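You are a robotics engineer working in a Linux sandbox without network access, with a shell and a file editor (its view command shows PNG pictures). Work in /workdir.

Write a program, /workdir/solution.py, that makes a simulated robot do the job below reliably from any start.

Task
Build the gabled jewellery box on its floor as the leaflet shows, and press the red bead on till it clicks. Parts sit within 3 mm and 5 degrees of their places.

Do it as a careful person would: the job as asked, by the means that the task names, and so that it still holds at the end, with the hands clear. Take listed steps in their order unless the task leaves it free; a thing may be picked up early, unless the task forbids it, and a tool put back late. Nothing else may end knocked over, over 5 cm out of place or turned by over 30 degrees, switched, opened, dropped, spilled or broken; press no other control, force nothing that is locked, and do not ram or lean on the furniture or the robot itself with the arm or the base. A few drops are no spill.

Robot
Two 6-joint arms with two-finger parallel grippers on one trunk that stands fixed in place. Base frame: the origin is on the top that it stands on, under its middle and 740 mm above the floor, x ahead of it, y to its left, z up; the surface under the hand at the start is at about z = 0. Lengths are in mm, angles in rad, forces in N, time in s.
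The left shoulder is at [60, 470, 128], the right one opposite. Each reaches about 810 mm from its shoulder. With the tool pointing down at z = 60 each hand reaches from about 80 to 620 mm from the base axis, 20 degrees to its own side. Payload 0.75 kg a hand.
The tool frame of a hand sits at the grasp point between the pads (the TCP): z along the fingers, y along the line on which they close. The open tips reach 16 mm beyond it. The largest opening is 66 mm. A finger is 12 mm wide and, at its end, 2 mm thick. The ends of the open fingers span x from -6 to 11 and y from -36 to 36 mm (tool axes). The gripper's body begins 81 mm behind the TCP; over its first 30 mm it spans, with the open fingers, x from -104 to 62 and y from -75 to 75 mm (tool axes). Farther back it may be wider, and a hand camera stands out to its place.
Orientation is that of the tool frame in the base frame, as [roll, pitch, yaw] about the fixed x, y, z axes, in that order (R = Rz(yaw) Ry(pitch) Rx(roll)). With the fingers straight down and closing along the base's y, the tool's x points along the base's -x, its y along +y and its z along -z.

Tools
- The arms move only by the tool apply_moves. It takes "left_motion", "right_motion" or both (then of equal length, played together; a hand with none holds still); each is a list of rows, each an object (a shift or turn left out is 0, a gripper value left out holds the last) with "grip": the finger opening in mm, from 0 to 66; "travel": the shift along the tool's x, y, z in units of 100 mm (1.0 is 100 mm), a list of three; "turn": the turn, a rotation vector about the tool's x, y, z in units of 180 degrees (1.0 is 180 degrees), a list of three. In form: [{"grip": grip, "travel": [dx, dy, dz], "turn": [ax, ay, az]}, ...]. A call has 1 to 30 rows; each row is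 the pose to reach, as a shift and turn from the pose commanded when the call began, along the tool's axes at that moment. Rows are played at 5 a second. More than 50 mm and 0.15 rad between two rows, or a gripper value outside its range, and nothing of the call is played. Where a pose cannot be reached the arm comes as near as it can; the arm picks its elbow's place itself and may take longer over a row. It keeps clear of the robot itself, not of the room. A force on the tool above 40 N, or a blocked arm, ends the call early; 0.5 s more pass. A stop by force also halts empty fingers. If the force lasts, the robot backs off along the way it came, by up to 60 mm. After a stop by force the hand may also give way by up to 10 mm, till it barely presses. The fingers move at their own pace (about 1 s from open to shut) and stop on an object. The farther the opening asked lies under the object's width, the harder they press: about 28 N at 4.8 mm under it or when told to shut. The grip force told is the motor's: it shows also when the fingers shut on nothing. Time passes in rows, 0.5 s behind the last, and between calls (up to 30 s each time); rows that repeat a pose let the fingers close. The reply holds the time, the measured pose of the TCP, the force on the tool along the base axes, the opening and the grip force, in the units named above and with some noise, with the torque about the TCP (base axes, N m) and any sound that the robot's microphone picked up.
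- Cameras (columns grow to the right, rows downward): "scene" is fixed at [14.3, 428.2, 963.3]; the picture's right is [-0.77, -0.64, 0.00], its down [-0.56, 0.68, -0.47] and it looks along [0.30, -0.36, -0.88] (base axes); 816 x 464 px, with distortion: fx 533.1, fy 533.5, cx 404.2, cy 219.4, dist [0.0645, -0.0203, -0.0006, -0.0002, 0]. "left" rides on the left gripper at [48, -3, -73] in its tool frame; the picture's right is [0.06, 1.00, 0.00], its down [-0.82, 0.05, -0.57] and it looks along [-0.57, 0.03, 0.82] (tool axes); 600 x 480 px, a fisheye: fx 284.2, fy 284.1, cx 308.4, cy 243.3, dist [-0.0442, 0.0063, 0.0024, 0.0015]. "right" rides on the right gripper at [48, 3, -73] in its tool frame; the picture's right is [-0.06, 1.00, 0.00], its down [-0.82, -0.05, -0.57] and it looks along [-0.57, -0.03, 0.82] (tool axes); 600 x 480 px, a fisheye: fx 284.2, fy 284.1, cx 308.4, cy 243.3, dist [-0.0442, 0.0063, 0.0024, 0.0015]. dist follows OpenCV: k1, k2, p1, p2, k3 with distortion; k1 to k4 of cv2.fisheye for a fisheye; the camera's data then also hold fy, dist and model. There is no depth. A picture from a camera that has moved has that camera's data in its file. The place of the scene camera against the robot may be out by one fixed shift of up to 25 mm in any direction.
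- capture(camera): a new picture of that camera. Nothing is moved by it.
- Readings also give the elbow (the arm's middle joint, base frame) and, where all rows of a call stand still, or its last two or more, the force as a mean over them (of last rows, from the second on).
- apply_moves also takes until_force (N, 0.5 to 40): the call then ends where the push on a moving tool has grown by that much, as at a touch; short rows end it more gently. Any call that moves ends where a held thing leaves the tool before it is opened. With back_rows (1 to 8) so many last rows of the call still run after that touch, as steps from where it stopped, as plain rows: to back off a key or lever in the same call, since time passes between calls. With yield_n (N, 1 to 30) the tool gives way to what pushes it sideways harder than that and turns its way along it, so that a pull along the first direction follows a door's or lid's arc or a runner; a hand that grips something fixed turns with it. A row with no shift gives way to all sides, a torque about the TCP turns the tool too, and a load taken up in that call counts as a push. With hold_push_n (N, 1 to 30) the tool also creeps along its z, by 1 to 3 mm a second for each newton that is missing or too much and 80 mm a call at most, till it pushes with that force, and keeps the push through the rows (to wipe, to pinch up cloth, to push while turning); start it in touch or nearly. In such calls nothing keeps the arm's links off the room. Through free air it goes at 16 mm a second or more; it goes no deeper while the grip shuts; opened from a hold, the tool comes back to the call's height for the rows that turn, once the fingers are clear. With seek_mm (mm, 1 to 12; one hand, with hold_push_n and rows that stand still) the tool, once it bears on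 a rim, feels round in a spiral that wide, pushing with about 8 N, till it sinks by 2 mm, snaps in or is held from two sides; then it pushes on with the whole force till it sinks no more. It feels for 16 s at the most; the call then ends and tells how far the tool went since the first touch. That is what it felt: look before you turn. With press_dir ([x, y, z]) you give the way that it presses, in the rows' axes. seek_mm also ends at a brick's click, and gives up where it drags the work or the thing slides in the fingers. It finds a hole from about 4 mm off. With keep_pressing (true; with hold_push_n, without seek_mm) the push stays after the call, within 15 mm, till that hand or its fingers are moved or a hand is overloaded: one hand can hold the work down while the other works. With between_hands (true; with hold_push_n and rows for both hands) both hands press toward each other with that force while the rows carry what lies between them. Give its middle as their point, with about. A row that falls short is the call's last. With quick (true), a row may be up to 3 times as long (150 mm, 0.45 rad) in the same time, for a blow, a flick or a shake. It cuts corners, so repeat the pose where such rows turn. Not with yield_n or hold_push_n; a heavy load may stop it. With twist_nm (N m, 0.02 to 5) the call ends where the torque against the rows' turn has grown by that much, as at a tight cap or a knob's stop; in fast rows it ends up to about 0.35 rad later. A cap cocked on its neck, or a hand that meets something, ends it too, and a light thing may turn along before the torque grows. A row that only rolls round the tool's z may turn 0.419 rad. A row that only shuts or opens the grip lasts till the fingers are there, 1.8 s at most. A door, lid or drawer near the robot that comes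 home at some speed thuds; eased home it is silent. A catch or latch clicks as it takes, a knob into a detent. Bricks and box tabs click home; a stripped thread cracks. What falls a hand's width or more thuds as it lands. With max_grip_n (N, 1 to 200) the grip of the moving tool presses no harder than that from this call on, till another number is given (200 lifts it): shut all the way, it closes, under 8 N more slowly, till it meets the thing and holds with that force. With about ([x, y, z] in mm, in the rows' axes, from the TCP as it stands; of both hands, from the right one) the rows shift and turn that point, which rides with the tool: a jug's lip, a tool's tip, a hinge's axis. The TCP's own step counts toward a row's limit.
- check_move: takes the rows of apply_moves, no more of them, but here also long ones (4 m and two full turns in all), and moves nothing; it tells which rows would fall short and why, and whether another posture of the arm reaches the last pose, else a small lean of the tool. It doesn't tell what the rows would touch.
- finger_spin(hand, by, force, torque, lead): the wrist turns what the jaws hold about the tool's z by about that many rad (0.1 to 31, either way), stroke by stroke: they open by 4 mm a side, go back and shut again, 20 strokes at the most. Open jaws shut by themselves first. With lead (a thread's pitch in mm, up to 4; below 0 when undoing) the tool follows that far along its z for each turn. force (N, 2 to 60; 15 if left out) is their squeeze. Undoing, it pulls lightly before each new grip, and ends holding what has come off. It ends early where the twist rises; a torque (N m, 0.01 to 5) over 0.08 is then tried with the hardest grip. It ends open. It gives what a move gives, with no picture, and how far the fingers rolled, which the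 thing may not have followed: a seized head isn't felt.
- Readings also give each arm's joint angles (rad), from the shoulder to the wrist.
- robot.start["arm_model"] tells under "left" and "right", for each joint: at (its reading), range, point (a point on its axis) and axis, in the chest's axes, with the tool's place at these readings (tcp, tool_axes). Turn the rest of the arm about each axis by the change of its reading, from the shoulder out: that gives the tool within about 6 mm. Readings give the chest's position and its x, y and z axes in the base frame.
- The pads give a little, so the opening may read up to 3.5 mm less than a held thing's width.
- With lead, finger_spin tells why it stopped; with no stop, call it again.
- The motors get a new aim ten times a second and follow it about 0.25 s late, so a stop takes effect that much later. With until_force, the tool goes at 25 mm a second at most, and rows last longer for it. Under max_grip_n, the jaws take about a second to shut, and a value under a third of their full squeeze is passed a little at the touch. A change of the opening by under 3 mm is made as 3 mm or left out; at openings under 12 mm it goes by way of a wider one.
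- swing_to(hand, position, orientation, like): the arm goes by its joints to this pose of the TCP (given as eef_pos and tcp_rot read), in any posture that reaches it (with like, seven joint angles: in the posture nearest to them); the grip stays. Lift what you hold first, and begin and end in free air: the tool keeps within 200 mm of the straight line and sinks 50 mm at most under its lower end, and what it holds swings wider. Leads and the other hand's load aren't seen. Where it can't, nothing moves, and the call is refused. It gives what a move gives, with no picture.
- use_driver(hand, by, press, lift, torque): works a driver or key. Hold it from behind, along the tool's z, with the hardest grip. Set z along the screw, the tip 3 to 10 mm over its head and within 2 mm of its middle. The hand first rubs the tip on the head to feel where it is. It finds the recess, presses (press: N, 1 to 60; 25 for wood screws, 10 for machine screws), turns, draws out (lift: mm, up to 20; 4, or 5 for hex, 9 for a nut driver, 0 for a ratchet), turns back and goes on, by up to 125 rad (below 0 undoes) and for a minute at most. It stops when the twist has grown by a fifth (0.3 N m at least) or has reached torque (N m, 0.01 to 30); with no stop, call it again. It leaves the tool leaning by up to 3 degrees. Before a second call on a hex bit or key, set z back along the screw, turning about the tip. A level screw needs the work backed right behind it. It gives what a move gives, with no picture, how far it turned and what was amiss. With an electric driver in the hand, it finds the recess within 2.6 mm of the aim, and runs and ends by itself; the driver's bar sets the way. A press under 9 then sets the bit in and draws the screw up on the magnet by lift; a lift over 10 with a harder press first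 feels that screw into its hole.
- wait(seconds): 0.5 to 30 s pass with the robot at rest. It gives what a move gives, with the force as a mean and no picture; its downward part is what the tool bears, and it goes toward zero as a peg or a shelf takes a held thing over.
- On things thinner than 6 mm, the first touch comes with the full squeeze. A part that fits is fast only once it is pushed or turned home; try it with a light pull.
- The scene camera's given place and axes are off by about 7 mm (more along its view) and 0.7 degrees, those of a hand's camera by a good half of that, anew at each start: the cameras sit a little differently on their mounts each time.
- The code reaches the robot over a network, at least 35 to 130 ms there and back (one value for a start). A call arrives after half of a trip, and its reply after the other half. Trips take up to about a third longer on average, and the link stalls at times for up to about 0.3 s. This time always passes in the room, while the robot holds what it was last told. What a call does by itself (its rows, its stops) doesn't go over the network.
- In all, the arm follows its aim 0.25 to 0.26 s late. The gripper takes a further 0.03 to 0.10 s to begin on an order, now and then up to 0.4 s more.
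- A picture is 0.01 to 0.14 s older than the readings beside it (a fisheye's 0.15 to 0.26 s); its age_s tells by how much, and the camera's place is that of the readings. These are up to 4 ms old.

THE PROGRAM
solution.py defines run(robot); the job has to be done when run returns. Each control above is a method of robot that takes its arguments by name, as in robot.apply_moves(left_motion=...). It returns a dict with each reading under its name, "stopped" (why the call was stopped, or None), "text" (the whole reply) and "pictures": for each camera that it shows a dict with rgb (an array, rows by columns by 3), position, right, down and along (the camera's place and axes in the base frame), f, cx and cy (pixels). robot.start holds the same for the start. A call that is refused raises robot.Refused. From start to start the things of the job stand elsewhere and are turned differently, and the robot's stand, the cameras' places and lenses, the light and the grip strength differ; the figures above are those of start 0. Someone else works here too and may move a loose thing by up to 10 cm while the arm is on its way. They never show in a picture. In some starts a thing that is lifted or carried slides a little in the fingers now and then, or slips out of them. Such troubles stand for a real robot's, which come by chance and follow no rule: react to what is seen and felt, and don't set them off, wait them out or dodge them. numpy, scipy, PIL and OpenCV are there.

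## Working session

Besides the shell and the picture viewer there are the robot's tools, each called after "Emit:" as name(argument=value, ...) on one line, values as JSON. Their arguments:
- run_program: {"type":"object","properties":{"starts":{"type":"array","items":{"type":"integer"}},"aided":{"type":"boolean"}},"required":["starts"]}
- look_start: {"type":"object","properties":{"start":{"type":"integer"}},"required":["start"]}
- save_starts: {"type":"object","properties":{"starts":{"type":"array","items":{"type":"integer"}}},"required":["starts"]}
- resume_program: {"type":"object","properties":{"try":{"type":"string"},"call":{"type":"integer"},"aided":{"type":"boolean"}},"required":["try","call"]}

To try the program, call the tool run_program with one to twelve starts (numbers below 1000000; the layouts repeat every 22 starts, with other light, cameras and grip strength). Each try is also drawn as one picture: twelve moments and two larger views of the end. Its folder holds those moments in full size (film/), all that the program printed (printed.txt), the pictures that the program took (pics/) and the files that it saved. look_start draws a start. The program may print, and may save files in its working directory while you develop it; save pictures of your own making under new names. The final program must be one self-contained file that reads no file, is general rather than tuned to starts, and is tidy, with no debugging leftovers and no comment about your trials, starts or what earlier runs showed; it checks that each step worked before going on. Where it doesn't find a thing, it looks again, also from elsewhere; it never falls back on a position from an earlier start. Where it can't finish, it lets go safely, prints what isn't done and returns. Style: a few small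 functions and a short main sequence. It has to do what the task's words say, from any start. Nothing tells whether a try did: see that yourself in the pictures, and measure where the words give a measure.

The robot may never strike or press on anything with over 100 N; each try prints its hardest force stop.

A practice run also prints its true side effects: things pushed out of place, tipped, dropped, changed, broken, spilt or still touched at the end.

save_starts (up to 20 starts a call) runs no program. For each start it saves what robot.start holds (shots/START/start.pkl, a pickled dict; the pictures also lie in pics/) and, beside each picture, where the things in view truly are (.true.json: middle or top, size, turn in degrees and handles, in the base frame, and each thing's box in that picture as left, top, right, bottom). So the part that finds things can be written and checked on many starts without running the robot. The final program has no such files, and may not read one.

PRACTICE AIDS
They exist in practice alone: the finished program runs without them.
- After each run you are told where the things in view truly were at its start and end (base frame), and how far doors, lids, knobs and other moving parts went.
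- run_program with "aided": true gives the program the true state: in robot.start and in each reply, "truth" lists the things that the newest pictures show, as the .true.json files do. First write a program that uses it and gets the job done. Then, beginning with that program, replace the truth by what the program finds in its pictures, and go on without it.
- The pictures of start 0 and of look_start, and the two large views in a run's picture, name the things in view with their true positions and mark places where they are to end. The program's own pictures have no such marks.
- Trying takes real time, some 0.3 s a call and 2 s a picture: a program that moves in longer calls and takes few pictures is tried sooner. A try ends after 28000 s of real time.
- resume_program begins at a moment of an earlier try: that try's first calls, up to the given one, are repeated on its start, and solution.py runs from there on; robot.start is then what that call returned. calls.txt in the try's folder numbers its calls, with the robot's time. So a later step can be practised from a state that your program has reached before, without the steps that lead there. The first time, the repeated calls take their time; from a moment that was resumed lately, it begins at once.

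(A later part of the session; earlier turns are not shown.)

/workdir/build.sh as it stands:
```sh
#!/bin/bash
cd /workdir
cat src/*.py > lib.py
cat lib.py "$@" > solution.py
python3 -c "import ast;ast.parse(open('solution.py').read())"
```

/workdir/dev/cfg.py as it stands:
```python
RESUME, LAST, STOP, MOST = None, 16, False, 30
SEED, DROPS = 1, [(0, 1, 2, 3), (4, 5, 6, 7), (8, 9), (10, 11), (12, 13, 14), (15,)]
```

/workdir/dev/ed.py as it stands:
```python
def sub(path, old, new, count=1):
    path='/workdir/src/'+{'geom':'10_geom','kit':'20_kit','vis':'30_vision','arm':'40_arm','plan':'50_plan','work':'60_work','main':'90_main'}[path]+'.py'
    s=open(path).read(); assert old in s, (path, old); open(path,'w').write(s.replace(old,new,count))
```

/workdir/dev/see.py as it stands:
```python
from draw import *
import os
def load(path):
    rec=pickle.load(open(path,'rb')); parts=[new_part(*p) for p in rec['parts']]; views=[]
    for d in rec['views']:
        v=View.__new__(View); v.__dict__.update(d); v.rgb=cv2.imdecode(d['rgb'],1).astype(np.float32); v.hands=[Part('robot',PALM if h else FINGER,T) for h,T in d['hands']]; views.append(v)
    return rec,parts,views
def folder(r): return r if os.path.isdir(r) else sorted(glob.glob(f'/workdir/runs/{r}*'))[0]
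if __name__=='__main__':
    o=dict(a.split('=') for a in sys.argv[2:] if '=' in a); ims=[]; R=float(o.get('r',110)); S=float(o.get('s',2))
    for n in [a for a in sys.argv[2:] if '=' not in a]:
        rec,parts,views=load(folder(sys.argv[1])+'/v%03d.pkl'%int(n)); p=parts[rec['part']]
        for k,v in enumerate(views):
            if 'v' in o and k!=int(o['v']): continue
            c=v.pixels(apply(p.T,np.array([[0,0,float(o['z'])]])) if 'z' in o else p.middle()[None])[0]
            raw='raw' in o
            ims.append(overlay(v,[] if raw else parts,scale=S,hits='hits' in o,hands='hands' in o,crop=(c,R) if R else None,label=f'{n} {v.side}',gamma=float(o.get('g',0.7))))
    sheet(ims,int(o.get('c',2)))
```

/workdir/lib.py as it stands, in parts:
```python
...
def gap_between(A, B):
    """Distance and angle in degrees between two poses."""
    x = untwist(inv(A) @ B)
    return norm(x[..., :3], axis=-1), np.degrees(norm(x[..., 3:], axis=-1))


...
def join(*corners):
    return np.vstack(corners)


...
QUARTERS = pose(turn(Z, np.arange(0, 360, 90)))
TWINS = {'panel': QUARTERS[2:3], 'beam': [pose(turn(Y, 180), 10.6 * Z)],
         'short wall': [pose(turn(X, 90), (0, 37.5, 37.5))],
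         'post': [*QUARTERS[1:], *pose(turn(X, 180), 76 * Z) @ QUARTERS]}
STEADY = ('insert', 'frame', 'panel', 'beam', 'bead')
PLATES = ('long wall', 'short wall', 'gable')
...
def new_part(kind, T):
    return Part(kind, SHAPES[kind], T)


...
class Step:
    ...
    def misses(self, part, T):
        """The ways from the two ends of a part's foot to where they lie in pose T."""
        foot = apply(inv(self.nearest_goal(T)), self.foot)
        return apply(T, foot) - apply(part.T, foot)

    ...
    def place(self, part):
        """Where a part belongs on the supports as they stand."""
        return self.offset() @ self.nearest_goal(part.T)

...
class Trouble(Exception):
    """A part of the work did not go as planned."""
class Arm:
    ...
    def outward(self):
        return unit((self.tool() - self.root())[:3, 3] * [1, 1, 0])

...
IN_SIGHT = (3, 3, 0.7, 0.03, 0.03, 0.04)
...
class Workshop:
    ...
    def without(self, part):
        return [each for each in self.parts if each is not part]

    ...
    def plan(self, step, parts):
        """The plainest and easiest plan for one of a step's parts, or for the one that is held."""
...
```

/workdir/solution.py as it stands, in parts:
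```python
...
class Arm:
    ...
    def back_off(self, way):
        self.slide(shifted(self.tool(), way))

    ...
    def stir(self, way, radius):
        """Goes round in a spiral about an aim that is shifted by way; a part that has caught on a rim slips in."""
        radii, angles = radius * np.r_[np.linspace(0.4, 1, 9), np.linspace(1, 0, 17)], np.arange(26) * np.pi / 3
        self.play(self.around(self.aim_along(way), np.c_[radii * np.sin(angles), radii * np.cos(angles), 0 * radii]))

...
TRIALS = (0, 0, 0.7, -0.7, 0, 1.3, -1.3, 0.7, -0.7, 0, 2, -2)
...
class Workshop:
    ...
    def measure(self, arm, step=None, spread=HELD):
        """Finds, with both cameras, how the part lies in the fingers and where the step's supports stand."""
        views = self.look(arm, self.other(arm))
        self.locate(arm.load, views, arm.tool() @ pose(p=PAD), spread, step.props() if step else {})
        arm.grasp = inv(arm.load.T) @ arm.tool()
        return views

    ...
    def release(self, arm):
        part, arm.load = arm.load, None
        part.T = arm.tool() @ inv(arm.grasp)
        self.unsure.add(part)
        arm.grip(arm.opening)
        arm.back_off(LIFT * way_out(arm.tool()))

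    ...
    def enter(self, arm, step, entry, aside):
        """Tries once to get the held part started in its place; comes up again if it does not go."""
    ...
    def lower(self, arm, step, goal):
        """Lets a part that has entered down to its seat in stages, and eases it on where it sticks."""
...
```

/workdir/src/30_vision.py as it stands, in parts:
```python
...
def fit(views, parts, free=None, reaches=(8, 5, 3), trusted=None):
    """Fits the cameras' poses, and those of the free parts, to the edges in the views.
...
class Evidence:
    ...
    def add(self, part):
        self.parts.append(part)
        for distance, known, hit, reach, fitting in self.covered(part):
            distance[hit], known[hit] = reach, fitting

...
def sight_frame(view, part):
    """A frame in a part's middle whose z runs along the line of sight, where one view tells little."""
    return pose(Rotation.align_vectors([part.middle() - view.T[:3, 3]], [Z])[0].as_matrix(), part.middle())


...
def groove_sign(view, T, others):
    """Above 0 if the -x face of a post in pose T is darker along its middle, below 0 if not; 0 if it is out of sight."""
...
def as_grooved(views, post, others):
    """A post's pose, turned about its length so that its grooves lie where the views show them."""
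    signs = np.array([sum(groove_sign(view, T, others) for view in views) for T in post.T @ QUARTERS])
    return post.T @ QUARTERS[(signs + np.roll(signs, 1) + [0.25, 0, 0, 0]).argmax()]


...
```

View /workdir/my/a.png

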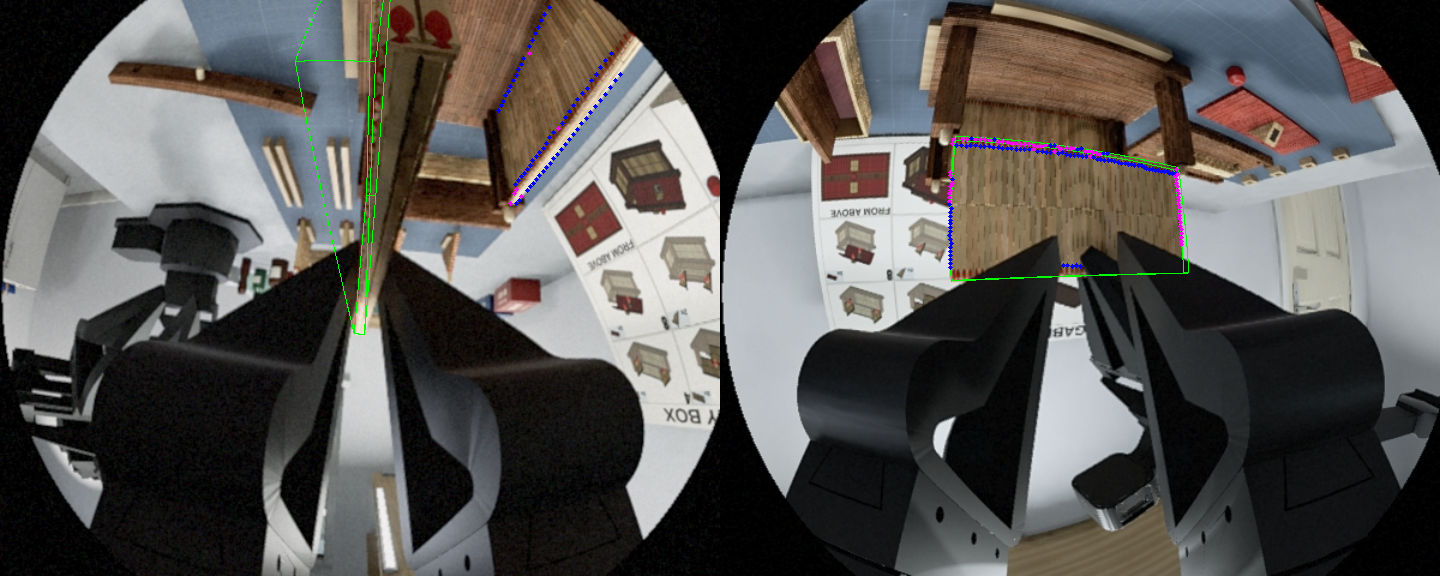

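```bash
cd /workdir/dev && export OMP_NUM_THREADS=1 && cat > e2.py <<'EOF'
from ed import sub
sub('work', "self.fixed, self.unsure, self.strays = self.parts[:2], set(), set()", "self.fixed, self.unsure = self.parts[:2], set()")
sub('work', """                if kind not in STEADY or part.T[2, 2] < 0.9:
                    self.strays.add(part)
""", "")
sub('work', """        if plan.purpose == 'hold' or (plan.part in self.strays and step.kind in STEADY and step.kind in TWINS):
            self.unsure.add(plan.part)
            self.strays -= {plan.part} if step.kind in STEADY else set()
""", """        if plan.purpose == 'hold':
            self.unsure.add(plan.part)
""")
sub('vis', "[0.25, 0, 0, 0]", "[0.15, 0, 0, 0]")
sub('work', """        distance, degrees = gap_between(part.T, step.place(part))
        silent""", """        if step.kind == 'post':
            part.T = as_grooved(views, part, self.without(part))
        distance, degrees = gap_between(part.T, step.place(part))
        silent""")
sub('work', """            left = step.misses(arm.load, goal).mean(0)
            stride = 16
""", """            left, stride = step.misses(arm.load, goal).mean(0), 16
            if step.kind in PLATES and gap_between(arm.load.T, goal)[1] > 7:
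                raise Trouble(f'the {step.kind} catches on its way down')
""")
EOF
python3 e2.py; cd ..; ./build.sh; cd dev; cat > t49.py <<'EOF'
"""as_grooved on the checks after release (known right) and with a wrong start; pre-grasp looks"""
from see import *
ok=bad=det=tot=0
for d in sorted(glob.glob('/workdir/runs/04[23]*'))+sorted(glob.glob('/workdir/runs/038*')):
    for f in sorted(glob.glob(d+'/v*.pkl'))[:42]:
        r=pickle.load(open(f,'rb'))
        if r['parts'][r['part']][0]!='post' or r['tag']!='locate' or tuple(r['spread'])!=(2, 2, 3, 0.03, 0.03, 0.05): continue
        rec,parts,views=load(f); p=parts[rec['part']]; others=[o for o in parts if o is not p]
        res=[gap_between(as_grooved(views,new_part('post',p.T@Q),others),p.T)[1]<5 for Q in QUARTERS]
        if not all(res): print(f[14:],res,np.round([sum(groove_sign(v,T,others) for v in views) for T in p.T@QUARTERS],2))
        tot+=1
print(tot)
for run in ('043_start0','043_start4'):
    out=[]
    for f in sorted(glob.glob(folder(run)+'/v*.pkl'))[:135]:
        r=pickle.load(open(f,'rb'))
        if r['tag']!='locate' or len(r['views'])!=1: continue
        rec,parts,views=load(f); T1=parts[rec['part']].T; parts=[new_part(*p) for p in rec['before']]; p=parts[rec['part']]; T0=p.T
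        for v in views: v.T=v.expected
        q,=fit(views,parts,{p:(sight_frame(views[0],p),IN_SIGHT)},(12,8,5,3),[parts[i] for i in rec['fixed']])
        out.append('%s %s q%.2f %.1f/%.1f (was %.1f)'%(f[-7:-4],p.kind[:5],q,*gap_between(T0,p.T),gap_between(T0,T1)[0]))
    print('; '.join(out))
EOF
timeout 550 python3 t49.py; cd ..; for r in runs/038* runs/042* runs/043*; do echo $r $(awk '/ STEP /{k=$4} (k==10||k==11) && /stir/{n[k]++} (k==10||k==11) && /PLAN seat/{p[k]++} END{print "stirs",n[10]+0,n[11]+0,"plans",p[10]+0,p[11]+0}' $r/log.txt); done
```

```text
042_start19/v032.pkl [np.True_, np.False_, np.False_, np.False_] [ 0.   -0.17  0.    0.4 ]
042_start22/v031.pkl [np.True_, np.False_, np.False_, np.False_] [ 0.   -0.23  0.    0.4 ]
042_start23/v033.pkl [np.True_, np.False_, np.False_, np.False_] [ 0.   -0.26  0.    0.4 ]
042_start25/v037.pkl [np.True_, np.False_, np.False_, np.False_] [ 0.   -0.18  0.    0.4 ]
042_start26/v033.pkl [np.True_, np.False_, np.False_, np.False_] [ 0.   -0.29  0.    0.4 ]
043_start0/v037.pkl [np.True_, np.False_, np.False_, np.False_] [ 0.   -0.17  0.    0.4 ]
043_start4/v040.pkl [np.False_, np.False_, np.False_, np.False_] [ 0.4   0.4   0.   -0.12]
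043_start9/v037.pkl [np.False_, np.False_, np.False_, np.False_] [-0.21 -0.13  0.    0.4 ]
038_start10/v033.pkl [np.True_, np.False_, np.False_, np.False_] [ 0.   -0.23  0.    0.4 ]
038_start11/v032.pkl [np.True_, np.False_, np.False_, np.False_] [ 0.   -0.28  0.    0.4 ]
038_start14/v031.pkl [np.True_, np.False_, np.False_, np.False_] [ 0.   -0.22  0.    0.4 ]
038_start17/v033.pkl [np.True_, np.False_, np.False_, np.False_] [ 0.   -0.18  0.    0.4 ]
55
002 post q0.74 0.5/1.9 (was 2.0); 005 post q0.67 0.4/0.7 (was 0.5); 007 post q0.63 0.8/0.2 (was 0.8); 016 post q0.84 0.7/0.5 (was 2.0); 024 post q0.78 0.6/0.9 (was 0.6); 031 post q0.86 0.7/0.6 (was 2.8); 038 long  q0.84 0.3/0.3 (was 2.0); 050 long  q0.85 3.7/0.3 (was 3.0); 053 long  q0.56 0.6/0.2 (was 0.5); 065 short q0.78 0.3/0.4 (was 0.9); 085 short q0.71 1.0/1.0 (was 1.0); 100 inser q0.96 0.2/0.4 (was 0.2); 103 inser q0.96 0.1/0.5 (was 0.1); 118 frame q0.84 0.4/0.2 (was 0.8); 129 gable q0.59 0.5/0.4 (was 8.2); 131 gable q0.56 0.1/0.3 (was 9.0); 133 gable q0.55 0.5/0.3 (was 9.1); 135 gable q0.54 0.1/0.4 (was 8.8); 137 gable q0.55 0.1/0.4 (was 9.5); 139 gable q0.58 0.7/0.6 (was 8.3)
002 post q0.64 0.5/0.7 (was 0.5); 011 post q0.84 0.9/0.4 (was 1.0); 019 post q0.83 0.6/1.2 (was 1.2); 022 post q0.87 0.5/0.8 (was 0.7); 029 post q0.81 0.2/0.4 (was 0.5); 031 post q0.73 1.1/0.2 (was 1.6); 033 post q0.88 1.1/0.3 (was 1.7); 041 long  q0.88 0.2/0.1 (was 0.2); 053 long  q0.96 0.6/0.2 (was 0.9); 056 long  q0.64 0.3/0.5 (was 0.5); 058 long  q0.76 3.6/1.0 (was 4.9); 087 long  q0.37 1.0/1.0 (was 0.6); 089 long  q0.39 1.3/1.7 (was 1.0); 093 post q0.84 0.6/0.7 (was 0.6); 095 post q0.71 0.8/0.5 (was 1.1); 097 post q0.71 0.9/1.4 (was 0.9)
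runs/038_start10 stirs 0 0 plans 1 1
runs/038_start11 stirs 0 0 plans 1 1
runs/038_start14 stirs 0 0 plans 1 1
runs/038_start17 stirs 0 0 plans 1 1
runs/042_start19 stirs 0 0 plans 1 1
runs/042_start22 stirs 0 0 plans 1 1
runs/042_start23 stirs 3 0 plans 1 1
runs/042_start24 stirs 0 0 plans 0 0
runs/042_start25 stirs 0 0 plans 1 1
runs/042_start26 stirs 0 0 plans 1 1
runs/043_start0 stirs 3 0 plans 15 0
runs/043_start13 stirs 0 0 plans 1 2
runs/043_start4 stirs 0 0 plans 1 2
runs/043_start9 stirs 0 0 plans 0 0
```

```bash
cd /workdir/dev && export OMP_NUM_THREADS=1 && cat > e3.py <<'EOF'
from ed import sub
sub('work', """        goal = step.place(part)
        trials = TRIALS[:4] if step.kind == 'bead' else TRIALS
        if not entered and not any(self.enter(arm, step, entry, aside) for aside in trials):
            arm.setbacks += 2 * (step.kind in STEADY)
            raise Trouble(f'the {step.kind} does not go in')
        self.lower(arm, step, goal)
        self.release(arm)
""", """        goal = step.place(part)
        for k, aside in enumerate(TRIALS[:4] if step.kind == 'bead' else TRIALS):
            if (entered and k == 0 or self.enter(arm, step, entry, aside)) and self.lower(arm, step, goal):
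                break
        else:
            arm.setbacks += 2 * (step.kind in STEADY)
            raise Trouble(f'the {step.kind} does not go in')
        self.release(arm)
""")
sub('work', """Lets a part that has entered down to its seat in stages, and eases it on where it sticks.\"\"\"
""", """Lets a part that has entered down to its seat in stages, and eases it on where it sticks.

        Tells whether it may be let go: a gable whose tab has missed the slot is lifted out instead.
        \"\"\"
""")
sub('work', "if step.kind in PLATES and gap_between(arm.load.T, goal)[1] > 7:", "if step.kind.endswith('wall') and gap_between(arm.load.T, goal)[1] > 7:")
sub('work', """                arm.stir(left * [1, 1, 0], 4)
                with contextlib.suppress(Lost):
                    self.measure(arm, step)
""", """                arm.stir(left * [1, 1, 0], 4)
                with contextlib.suppress(Lost):
                    self.measure(arm, step)
        if step.kind != 'gable' or step.misses(arm.load, goal)[:, 2].min() > -3.5:
            return True
        arm.back_off((step.depth + 5) * Z)
        self.measure(arm, step)
        return False
""")
EOF
python3 e3.py; cd ..; SKIP="grip|slide|shift|watch" W=120 dev/lg 042_start23 10 10 | tail -18; ./build.sh; python3 -m pyflakes solution.py 2>/dev/null | head
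echo 'RESUME, LAST, STOP, MOST = None, 16, False, 45' > dev/cfg.py; ./build.sh dev/cfg.py dev/hook.py; timeout 400 python3 dev/mock.py 3 1 2>&1 | tail -5; tail -5 /tmp/mock/log.txt
```

```text
655 v125 q0.69 d0.2/0.3 [0.1 -0.8 2.8][0.8 -0.2 0.0] 0.70/0.2 0.68/0.7
656 sink [-0.0 -0.0 -7.8] F [0 2 2]
659 v126 q0.74 d0.4/0.3 [0.3 -0.4 -4.0][0.8 -0.5 0.2] 0.62/0.5 0.67/0.6
660 sink [-0.2 0.4 -8.0] F [0 1 3]
663 v127 q0.72 d0.3/0.3 [1.2 0.0 -10.1][1.2 -0.9 0.4] 0.76/0.6 0.68/0.6
664 sink [-1.0 -0.6 -8.4] F [0 2 8]
667 v128 q0.78 d0.2/0.5 [1.6 0.3 -10.3][1.9 -2.1 1.0] 0.70/0.8 0.64/0.7
669 stir [-2.9 -0.8 -0.0] F [0 1 6]
672 v129 q0.73 d0.5/0.2 [1.3 0.0 -10.4][1.5 -1.9 0.8] 0.71/0.3 0.67/0.5
673 sink [-0.9 0.2 -6.0] F [1 1 8]
676 v130 q0.77 d0.2/0.2 [1.5 0.3 -10.4][1.9 -2.1 0.8] 0.72/0.3 0.68/0.6
677 stir [-1.6 -0.1 -0.0] F [1 -3 7]
680 v131 q0.73 d0.4/0.3 [1.1 0.2 -10.5][1.9 -2.9 0.7] 0.72/0.4 0.68/0.4
681 sink [-0.7 -0.0 -6.0] F [0 -0 12]
684 v132 q0.74 d0.5/0.3 [0.9 0.2 -10.7][2.0 -2.9 0.5] 0.76/0.5 0.67/0.4
685 stir [-1.0 -0.2 -0.0] F [-1 3 4]
688 v133 q0.73 d0.8/3.0 [-1.4 -0.0 -16.7][1.8 0.6 0.3] 0.65/0.3 0.68/0.6
693 v134 q0.68 d0.7/0.5 [-0.1 0.1 -17.2][-0.1 -0.0 0.6] 0.72/0.1 0.71/0.5
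FAILED 83 Enough()
  79    66     grip l 28.0 gap 28.0 moved [-0.0 0.0 -0.0][0.0 0.0 -0.0]
  80    67     slide l miss [-0.1 0.1 -1.9][0.1 0.1 0.0] F [0 0 0] gap 28.0
  83    68   v008 post q0.97 d1.6/0.8 OFF [-0.2 0.2 -12.5][-0.5 -0.5 0.2] 0.92/0.2 0.94/0.0
  83    68 STEP 1 post
  83    68 _work:2268 <- g:2198 <- build:2151 <- build:2276 <- run:2161 <- run:2282 Enough()
```

```bash
cd /workdir && for r in runs/038* runs/042* runs/043*; do for k in 10 11; do awk -v K=$k '/ STEP /{k=$4} k==K && /PLAN seat/{a=$6" "$(NF-5)$(NF-4)} k==K && /OFF/{match($0,/OFF \[[^]]*\]/); s=substr($0,RSTART+4,RLENGTH-4); split(substr(s,2),w," "); if (w[3]+0<4.8) o=o s} END{if(o) print K,a,substr(o,1,110)}' $r/log.txt; done; done | sort
```

```text
10 right az-0t65 [-0.5 0.1 3.3][-0.0 -0.3 -5.0][-0.2 -0.3 -11.7][-0.4 0.2 -15.9][0.6 -0.0 -17.1]
10 right az-0t65 [-0.6 -0.6 4.0][-0.6 -0.8 -5.7][-0.7 -0.2 -12.0][-0.8 -0.6 -16.0][0.3 -0.1 -17.2]
10 right az-0t65 [-0.8 -0.7 3.6][-0.2 -0.6 -4.4][-0.3 -0.3 -13.4][-0.6 -0.4 -15.8][0.3 -0.3 -17.5]
10 right az-0t65 [-0.8 0.0 4.3][-1.0 -0.7 -4.4][-0.6 -0.6 -13.3][-0.2 -0.3 -17.1][0.4 -0.3 -17.2]
10 right az-0t70 [-0.2 0.1 3.7][0.7 -0.2 -5.0][1.0 -0.3 -10.4][1.9 0.2 -10.6][1.1 -0.2 -10.7][1.2 -0.1 -10.7][-0.7 -1.0 -11.4][
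10 right az-0t70 [-0.3 -0.4 4.4][0.1 -0.3 -6.0][-0.5 -0.3 -13.5][0.4 0.5 -16.3][0.9 1.0 -16.4]
10 right az-0t70 [-0.6 -0.2 3.0][-1.0 -0.2 -6.6][-0.3 -0.1 -13.9][0.5 0.3 -16.8][0.3 -0.2 -17.4]
10 right az-0t70 [-1.3 -0.9 -5.9][-2.2 -0.7 -11.3][-0.8 -0.6 -16.7][0.9 0.6 -16.9]
10 right az-0t70 [0.1 -0.3 3.2][0.1 -0.3 -4.4][-1.8 -0.4 -11.6][-0.6 -0.1 -16.4][0.3 0.1 -17.3]
10 right az-0t70 [0.2 0.8 2.7][0.1 -0.8 2.8][0.3 -0.4 -4.0][1.2 0.0 -10.1][1.6 0.3 -10.3][1.3 0.0 -10.4][1.5 0.3 -10.4][1.1 0.2
10 right az-0t70 [0.4 0.6 2.6][-0.2 -0.7 4.7][0.1 -0.5 -4.9][-1.1 -1.1 -13.4][-0.4 -0.6 -17.4][0.9 0.5 -17.1]
10 right az-0t70 [1.0 -1.1 3.8][-0.0 0.0 2.9][0.0 -0.8 -5.2][-0.5 -0.8 -11.6][-0.0 0.0 -16.8][0.4 -0.2 -17.5]
11 right az0t0 [-0.1 -0.7 3.2][0.0 -0.9 -4.1][0.4 -0.9 -11.8][0.3 -0.6 -17.3][0.4 -0.1 -17.0]
11 right az0t0 [-0.4 -0.0 3.0][0.2 -0.3 -4.4][0.5 -0.5 -12.7][0.2 -0.6 -16.4][0.3 -0.0 -17.4]
11 right az0t0 [-0.7 -0.2 -4.3][0.2 0.2 -10.8][-0.3 0.5 -17.2][-0.6 0.4 -16.9]
11 right az0t0 [-0.8 -0.1 3.8][-0.6 -0.2 -3.8][0.0 -0.0 -10.8][-0.5 0.1 -17.0][-0.6 0.4 -17.0]
11 right az0t0 [-0.8 -0.4 -5.5][0.1 0.1 -12.5][-0.2 0.5 -17.1][-0.0 0.5 -16.9]
11 right az0t0 [-0.9 -0.2 3.5][-0.1 -0.1 -2.9][-0.4 0.2 -12.1][0.3 -0.0 -17.2][-0.1 -0.2 -17.3]
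11 right az0t0 [-2.2 -1.3 2.3][0.8 -1.1 3.6][0.2 -1.3 -4.9][0.4 -1.0 -13.0][0.5 -0.4 -17.1][0.6 0.2 -17.3]
11 right az0t0 [0.3 -0.2 4.1][0.5 -0.6 -4.9][0.5 -1.0 -13.3][0.6 -0.8 -17.0][0.4 -0.4 -17.1]
11 right az0t0 [0.4 -0.2 3.5][-0.0 -0.8 -6.8][0.6 -0.0 -13.3][0.6 0.3 -17.2][0.4 0.2 -17.0]
11 right az0t0 [1.2 0.5 3.9][-0.5 -0.5 3.5][-0.3 -0.2 -5.7][0.2 -0.9 -14.1][0.4 -0.6 -17.0][0.2 -0.4 -17.4]
11 right az0t0 [2.0 0.1 3.6][-0.5 -0.8 1.1][-0.4 -0.6 -5.2][0.1 -0.7 -10.7][0.0 0.2 -16.6][-0.1 0.6 -16.9]
```

```bash
cd /workdir/dev && python3 - <<'EOF'
from ed import sub
sub('work', "way = np.r_[0.7 * miss[:2], max(miss[2] - 1.5, -stride)]", "way = np.r_[0.7 * miss[:2], max(miss[2] - 1.5, -stride)] - 0.6 * arm.outward() * (step.kind == 'gable')")
EOF
cd ..; ./build.sh dev/cfg.py dev/hook.py
```

```text
(no output)
```

Emit:
run_program(starts=[27,28,29,30,31,32])

```text
start 27: the program ran to its end; ended at 1330 s after 966 calls; force stops 0; side effects: none; picture: runs/044_start27/film.png
truly, at the start (base frame, mm): grooved post middle [434.0, 312.0, 60.0], turned -90.0 degrees; grooved post middle [376.0, 312.0, 60.0], turned -90.0 degrees; grooved post middle [318.0, 312.0, 60.0], turned -90.0 degrees; grooved post middle [260.0, 312.0, 60.0], turned -90.0 degrees; long wall middle [264.0, -275.0, 50.0], turned -90.0 degrees; short wall middle [264.0, -422.0, 50.0], turned -90.0 degrees; long wall middle [206.0, -275.0, 50.0], turned -90.0 degrees; short wall middle [206.0, -422.0, 50.0], turned -90.0 degrees; ring insert middle [394.0, -281.0, 38.0], turned 28.0 degrees; eaves frame middle [412.0, 170.0, 24.0], turned -90.0 degrees; pointed gable middle [334.0, -422.0, 45.0], turned -90.0 degrees; pointed gable middle [409.0, -422.0, 45.0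], turned -90.0 degrees; roof panel middle [303.0, 170.0, 25.0], turned -90.0 degrees; roof panel middle [154.0, 212.0, 22.0], turned -118.0 degrees; ridge beam middle [186.0, -6.0, 23.0], turned -29.0 degrees; ridge bead middle [219.0, 339.0, 20.0], turned -80.0 degrees
truly, at the end (base frame, mm): grooved post middle [298.0, 11.0, 64.0], turned 90.0 degrees; grooved post middle [380.0, 11.0, 64.0], turned 0.0 degrees; grooved post middle [298.0, -150.0, 64.0], turned 180.0 degrees; grooved post middle [380.0, -150.0, 64.0], turned -92.0 degrees; short wall middle [339.0, 11.0, 66.0], turned 0.0 degrees; long wall middle [298.0, -69.0, 66.0], turned -90.0 degrees; short wall middle [338.0, -149.0, 66.0], turned 0.0 degrees; eaves frame middle [339.0, -70.0, 116.0], turned -90.0 degrees; pointed gable middle [339.0, -132.0, 137.0], turned 0.0 degrees; pointed gable middle [339.0, -8.0, 137.0], turned -180.0 degrees; roof panel middle [374.0, -70.0, 143.0], turned 90.0 degrees; roof panel middle [305.0, -69.0, 143.0], turned -90.0 degrees; ridge beam middle [338.0, -70.0, 170.0], turned -90.0 degrees; ridge bead middle [338.0, -70.0, 179.0], turned -49.0 degrees; beech block middle [234.0, -645.0, 14.0], turned -90.0 degrees; stain bottle middle [114.0, -632.0, 39.0], turned -90.0 degrees
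The box is built and its bead is pressed on.
calls 963 1329.5

start 28: the program ran to its end; ended at 1222 s after 961 calls; force stops 0; side effects: none; picture: runs/044_start28/film.png
truly, at the start (base frame, mm): grooved post middle [434.0, 312.0, 60.0], turned -90.0 degrees; grooved post middle [376.0, 312.0, 60.0], turned -90.0 degrees; grooved post middle [318.0, 312.0, 60.0], turned -90.0 degrees; grooved post middle [260.0, 312.0, 60.0], turned -90.0 degrees; long wall middle [264.0, -275.0, 50.0], turned -90.0 degrees; short wall middle [264.0, -422.0, 50.0], turned -90.0 degrees; long wall middle [206.0, -275.0, 50.0], turned -90.0 degrees; short wall middle [206.0, -422.0, 50.0], turned -90.0 degrees; ring insert middle [385.0, -255.0, 38.0], turned 105.0 degrees; eaves frame middle [412.0, 170.0, 24.0], turned -90.0 degrees; pointed gable middle [334.0, -422.0, 45.0], turned -90.0 degrees; pointed gable middle [409.0, -422.0, 45.0], turned -90.0 degrees; roof panel middle [303.0, 170.0, 25.0], turned -90.0 degrees; roof panel middle [123.0, 65.0, 18.0], turned -102.0 degrees; ridge beam middle [153.0, -183.0, 17.0], turned 76.0 degrees; ridge bead middle [249.0, 107.0, 20.0], turned 20.0 degrees
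truly, at the end (base frame, mm): grooved post middle [297.0, 10.0, 64.0], turned 90.0 degrees; grooved post middle [380.0, 10.0, 64.0], turned 0.0 degrees; grooved post middle [297.0, -151.0, 64.0], turned 180.0 degrees; grooved post middle [380.0, -151.0, 64.0], turned -90.0 degrees; short wall middle [338.0, 9.0, 66.0], turned 0.0 degrees; long wall middle [297.0, -71.0, 66.0], turned -90.0 degrees; short wall middle [338.0, -150.0, 66.0], turned 0.0 degrees; eaves frame middle [338.0, -71.0, 116.0], turned -90.0 degrees; pointed gable middle [339.0, -133.0, 137.0], turned 0.0 degrees; roof panel middle [304.0, -70.0, 143.0], turned -90.0 degrees; roof panel middle [373.0, -72.0, 143.0], turned 90.0 degrees; ridge beam middle [338.0, -72.0, 170.0], turned 90.0 degrees; ridge bead middle [338.0, -72.0, 179.0], turned 19.0 degrees; beech block middle [234.0, -645.0, 14.0], turned -90.0 degrees; stain bottle middle [114.0, -632.0, 39.0], turned -90.0 degrees; wax brush middle [119.0, -712.0, 45.0], turned -90.0 degrees
The box is built and its bead is pressed on.
calls 961 1222.1

start 29: the program ran to its end; ended at 1237 s after 923 calls; force stops 0; side effects: none; picture: runs/044_start29/film.png
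truly, at the start (base frame, mm): grooved post middle [434.0, 312.0, 60.0], turned -90.0 degrees; grooved post middle [376.0, 312.0, 60.0], turned -90.0 degrees; grooved post middle [318.0, 312.0, 60.0], turned -90.0 degrees; grooved post middle [260.0, 312.0, 60.0], turned -90.0 degrees; long wall middle [264.0, -275.0, 50.0], turned -90.0 degrees; short wall middle [264.0, -422.0, 50.0], turned -90.0 degrees; long wall middle [206.0, -275.0, 50.0], turned -90.0 degrees; short wall middle [206.0, -422.0, 50.0], turned -90.0 degrees; ring insert middle [403.0, -268.0, 38.0], turned 115.0 degrees; eaves frame middle [412.0, 170.0, 24.0], turned -90.0 degrees; pointed gable middle [334.0, -422.0, 45.0], turned -90.0 degrees; pointed gable middle [409.0, -422.0, 45.0], turned -90.0 degrees; roof panel middle [303.0, 170.0, 25.0], turned -90.0 degrees; roof panel middle [167.0, 200.0, 24.0], turned 179.0 degrees; ridge beam middle [138.0, -7.0, 18.0], turned 124.0 degrees; ridge bead middle [102.0, 268.0, 8.0], turned -147.0 degrees
truly, at the end (base frame, mm): grooved post middle [299.0, 9.0, 64.0], turned 90.0 degrees; grooved post middle [298.0, -151.0, 64.0], turned 180.0 degrees; grooved post middle [380.0, -151.0, 64.0], turned -90.0 degrees; long wall middle [299.0, -71.0, 66.0], turned -90.0 degrees; short wall middle [340.0, -151.0, 66.0], turned 0.0 degrees; eaves frame middle [340.0, -71.0, 116.0], turned -90.0 degrees; pointed gable middle [340.0, -134.0, 137.0], turned 0.0 degrees; pointed gable middle [340.0, -10.0, 137.0], turned 180.0 degrees; roof panel middle [305.0, -72.0, 143.0], turned -90.0 degrees; roof panel middle [374.0, -72.0, 143.0], turned 90.0 degrees; ridge beam middle [339.0, -72.0, 170.0], turned 90.0 degrees; ridge bead middle [339.0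, -72.0, 179.0], turned -176.0 degrees; beech block middle [234.0, -645.0, 14.0], turned -90.0 degrees; stain bottle middle [114.0, -632.0, 39.0], turned -90.0 degrees; wax brush middle [119.0, -712.0, 45.0], turned -90.0 degrees; burnisher middle [39.0, -632.0, 39.0], turned -90.0 degrees
The box is built and its bead is pressed on.
calls 922 1237.3

start 30: the program ran to its end; ended at 1378 s after 1007 calls; force stops 0; side effects: none; picture: runs/044_start30/film.png
truly, at the start (base frame, mm): grooved post middle [484.0, 312.0, 60.0], turned -90.0 degrees; grooved post middle [426.0, 312.0, 60.0], turned -90.0 degrees; grooved post middle [368.0, 312.0, 60.0], turned -90.0 degrees; grooved post middle [310.0, 312.0, 60.0], turned -90.0 degrees; long wall middle [314.0, -275.0, 50.0], turned -90.0 degrees; short wall middle [314.0, -422.0, 50.0], turned -90.0 degrees; long wall middle [256.0, -275.0, 50.0], turned -90.0 degrees; short wall middle [256.0, -422.0, 50.0], turned -90.0 degrees; ring insert middle [423.0, -274.0, 38.0], turned 142.0 degrees; eaves frame middle [462.0, 170.0, 24.0], turned -90.0 degrees; pointed gable middle [384.0, -422.0, 45.0], turned -90.0 degrees; pointed gable middle [459.0, -422.0, 45.0], turned -90.0 degrees; roof panel middle [353.0, 170.0, 25.0], turned -90.0 degrees; roof panel middle [189.0, -1.0, 13.0], turned 92.0 degrees; ridge beam middle [220.0, -156.0, 22.0], turned 1.0 degrees; ridge bead middle [225.0, 280.0, 20.0], turned 169.0 degrees
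truly, at the end (base frame, mm): grooved post middle [348.0, 10.0, 64.0], turned 90.0 degrees; grooved post middle [430.0, -150.0, 64.0], turned -89.0 degrees; grooved post middle [348.0, -150.0, 64.0], turned -180.0 degrees; long wall middle [347.0, -71.0, 66.0], turned -90.0 degrees; short wall middle [389.0, -150.0, 66.0], turned 0.0 degrees; eaves frame middle [389.0, -70.0, 116.0], turned -90.0 degrees; pointed gable middle [390.0, -8.0, 137.0], turned -180.0 degrees; pointed gable middle [390.0, -132.0, 137.0], turned 0.0 degrees; roof panel middle [355.0, -70.0, 143.0], turned -90.0 degrees; roof panel middle [424.0, -70.0, 143.0], turned 90.0 degrees; ridge beam middle [389.0, -70.0, 170.0], turned 90.0 degrees; ridge bead middle [389.0, -70.0, 179.0], turned -161.0 degrees; stain bottle middle [164.0, -632.0, 39.0], turned -90.0 degrees; beech block middle [284.0, -645.0, 14.0], turned -90.0 degrees; burnisher middle [89.0, -632.0, 39.0], turned -90.0 degrees; wax brush middle [169.0, -712.0, 45.0], turned -90.0 degrees
panel: the panel is not where it was
The box is built and its bead is pressed on.
calls 1007 1378.4

start 31: the program ran to its end; ended at 1366 s after 1028 calls; force stops 0; side effects: none; picture: runs/044_start31/film.png
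truly, at the start (base frame, mm): grooved post middle [434.0, 312.0, 60.0], turned -90.0 degrees; grooved post middle [376.0, 312.0, 60.0], turned -90.0 degrees; grooved post middle [318.0, 312.0, 60.0], turned -90.0 degrees; grooved post middle [260.0, 312.0, 60.0], turned -90.0 degrees; long wall middle [264.0, -275.0, 50.0], turned -90.0 degrees; short wall middle [264.0, -422.0, 50.0], turned -90.0 degrees; long wall middle [206.0, -275.0, 50.0], turned -90.0 degrees; short wall middle [206.0, -422.0, 50.0], turned -90.0 degrees; ring insert middle [416.0, -275.0, 38.0], turned -90.0 degrees; eaves frame middle [412.0, 170.0, 24.0], turned -90.0 degrees; pointed gable middle [334.0, -422.0, 45.0], turned -90.0 degrees; pointed gable middle [409.0, -422.0, 45.0], turned -90.0 degrees; roof panel middle [303.0, 170.0, 25.0], turned -90.0 degrees; roof panel middle [134.0, 199.0, 13.0], turned 87.0 degrees; ridge beam middle [178.0, -58.0, 23.0], turned -18.0 degrees; ridge bead middle [175.0, 85.0, 20.0], turned -40.0 degrees
truly, at the end (base frame, mm): grooved post middle [297.0, 9.0, 64.0], turned 90.0 degrees; grooved post middle [379.0, 9.0, 64.0], turned 0.0 degrees; grooved post middle [297.0, -151.0, 64.0], turned -180.0 degrees; grooved post middle [380.0, -151.0, 64.0], turned -90.0 degrees; short wall middle [339.0, 9.0, 66.0], turned 0.0 degrees; long wall middle [297.0, -72.0, 66.0], turned -90.0 degrees; short wall middle [339.0, -151.0, 66.0], turned -1.0 degrees; eaves frame middle [338.0, -72.0, 116.0], turned -90.0 degrees; pointed gable middle [339.0, -134.0, 137.0], turned 0.0 degrees; pointed gable middle [339.0, -10.0, 137.0], turned -180.0 degrees; roof panel middle [373.0, -72.0, 143.0], turned 90.0 degrees; roof panel middle [304.0,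 -73.0, 143.0], turned -90.0 degrees; ridge beam middle [338.0, -72.0, 170.0], turned -90.0 degrees; ridge bead middle [337.0, -72.0, 179.0], turned -44.0 degrees; beech block middle [234.0, -645.0, 14.0], turned -90.0 degrees; stain bottle middle [114.0, -632.0, 39.0], turned -90.0 degrees
The box is built and its bead is pressed on.
calls 1028 1366.3

start 32: the program ran to its end; ended at 1455 s after 1126 calls; force stops 0; side effects: none; picture: runs/044_start32/film.png
truly, at the start (base frame, mm): grooved post middle [434.0, 312.0, 60.0], turned -90.0 degrees; grooved post middle [376.0, 312.0, 60.0], turned -90.0 degrees; grooved post middle [318.0, 312.0, 60.0], turned -90.0 degrees; grooved post middle [260.0, 312.0, 60.0], turned -90.0 degrees; long wall middle [264.0, -275.0, 50.0], turned -90.0 degrees; short wall middle [264.0, -422.0, 50.0], turned -90.0 degrees; long wall middle [206.0, -275.0, 50.0], turned -90.0 degrees; short wall middle [206.0, -422.0, 50.0], turned -90.0 degrees; ring insert middle [381.0, -256.0, 38.0], turned -9.0 degrees; eaves frame middle [412.0, 170.0, 24.0], turned -90.0 degrees; pointed gable middle [334.0, -422.0, 45.0], turned -90.0 degrees; pointed gable middle [409.0, -422.0, 45.0], turned -90.0 degrees; roof panel middle [303.0, 170.0, 25.0], turned -90.0 degrees; roof panel middle [190.0, 122.0, 25.0], turned 96.0 degrees; ridge beam middle [150.0, -54.0, 20.0], turned -144.0 degrees; ridge bead middle [199.0, 347.0, 20.0], turned -81.0 degrees
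truly, at the end (base frame, mm): grooved post middle [298.0, 10.0, 64.0], turned 90.0 degrees; grooved post middle [380.0, 9.0, 64.0], turned 0.0 degrees; grooved post middle [298.0, -150.0, 64.0], turned 180.0 degrees; grooved post middle [380.0, -151.0, 64.0], turned -90.0 degrees; short wall middle [339.0, 10.0, 66.0], turned -1.0 degrees; long wall middle [298.0, -70.0, 66.0], turned -90.0 degrees; short wall middle [339.0, -150.0, 66.0], turned 0.0 degrees; eaves frame middle [339.0, -71.0, 116.0], turned -91.0 degrees; pointed gable middle [340.0, -9.0, 137.0], turned -1.0 degrees; pointed gable middle [339.0, -133.0, 137.0], turned -1.0 degrees; roof panel middle [374.0, -72.0, 143.0], turned 89.0 degrees; roof panel middle [305.0, -71.0, 143.0], turned -91.0 degrees; ridge beam middle [339.0, -71.0, 170.0], turned -91.0 degrees; ridge bead middle [339.0, -71.0, 179.0], turned -23.0 degrees; beech block middle [234.0, -645.0, 14.0], turned -90.0 degrees; stain bottle middle [114.0, -632.0, 39.0], turned -90.0 degrees
The box is built and its bead is pressed on.
calls 1126 1455.3
```

```bash
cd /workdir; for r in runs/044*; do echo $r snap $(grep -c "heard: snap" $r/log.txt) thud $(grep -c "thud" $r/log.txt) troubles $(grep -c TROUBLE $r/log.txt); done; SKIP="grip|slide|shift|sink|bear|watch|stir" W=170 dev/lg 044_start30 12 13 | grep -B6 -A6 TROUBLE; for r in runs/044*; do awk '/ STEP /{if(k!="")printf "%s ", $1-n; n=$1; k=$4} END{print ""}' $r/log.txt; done
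```

```text
runs/044_start27 snap 1 thud 0 troubles 0
runs/044_start28 snap 1 thud 0 troubles 0
runs/044_start29 snap 1 thud 0 troubles 0
runs/044_start30 snap 1 thud 0 troubles 1
runs/044_start31 snap 1 thud 0 troubles 0
runs/044_start32 snap 1 thud 0 troubles 0
675 STEP 12 panel
688 v128 INSPECT q0.00 [-35.9 240.0 37.4] up [0.00 0.00 1.00] gain [-51291 -51283] cpu 294
688 TROUBLE Lost('the panel is not where it was') inspect <- make_sure [-3 228 98] [-141 -412 269]
702 v129 INSPECT q0.89 [-200.5 69.3 12.7] up [0.00 -0.00 1.00] gain [46243 43706] cpu 306
743 found 130 panel[61 246 25][0.0 0.0 1.0] missing [] cpu 346
753 v131 INSPECT q0.94 [61.1 245.6 24.9] up [0.00 -0.00 1.00] gain [42744 40900] cpu 357
753 PLAN put down panel left from [-201 69 13] az3 t5 pad [3 0 16]  -> [-80 200 24] az30 t5 cost 0.43 cpu 359
758 v132 q0.85 d0.2/0.5  0.80/0.4
767 v133 q0.86 d0.3/0.4  0.81/0.4 0.69/0.0
41 44 42 41 60 53 61 63 73 76 44 49 92 37 53 87 
45 44 38 41 64 57 61 63 86 57 51 45 80 42 56 84 
36 43 37 41 56 62 69 55 71 52 43 41 71 46 56 96 
46 43 42 41 64 56 64 56 69 56 43 49 151 46 57 77 
37 44 42 37 56 52 62 55 74 53 42 45 95 43 67 177 
38 52 42 37 60 57 190 56 77 78 50 45 109 38 62 88 
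```

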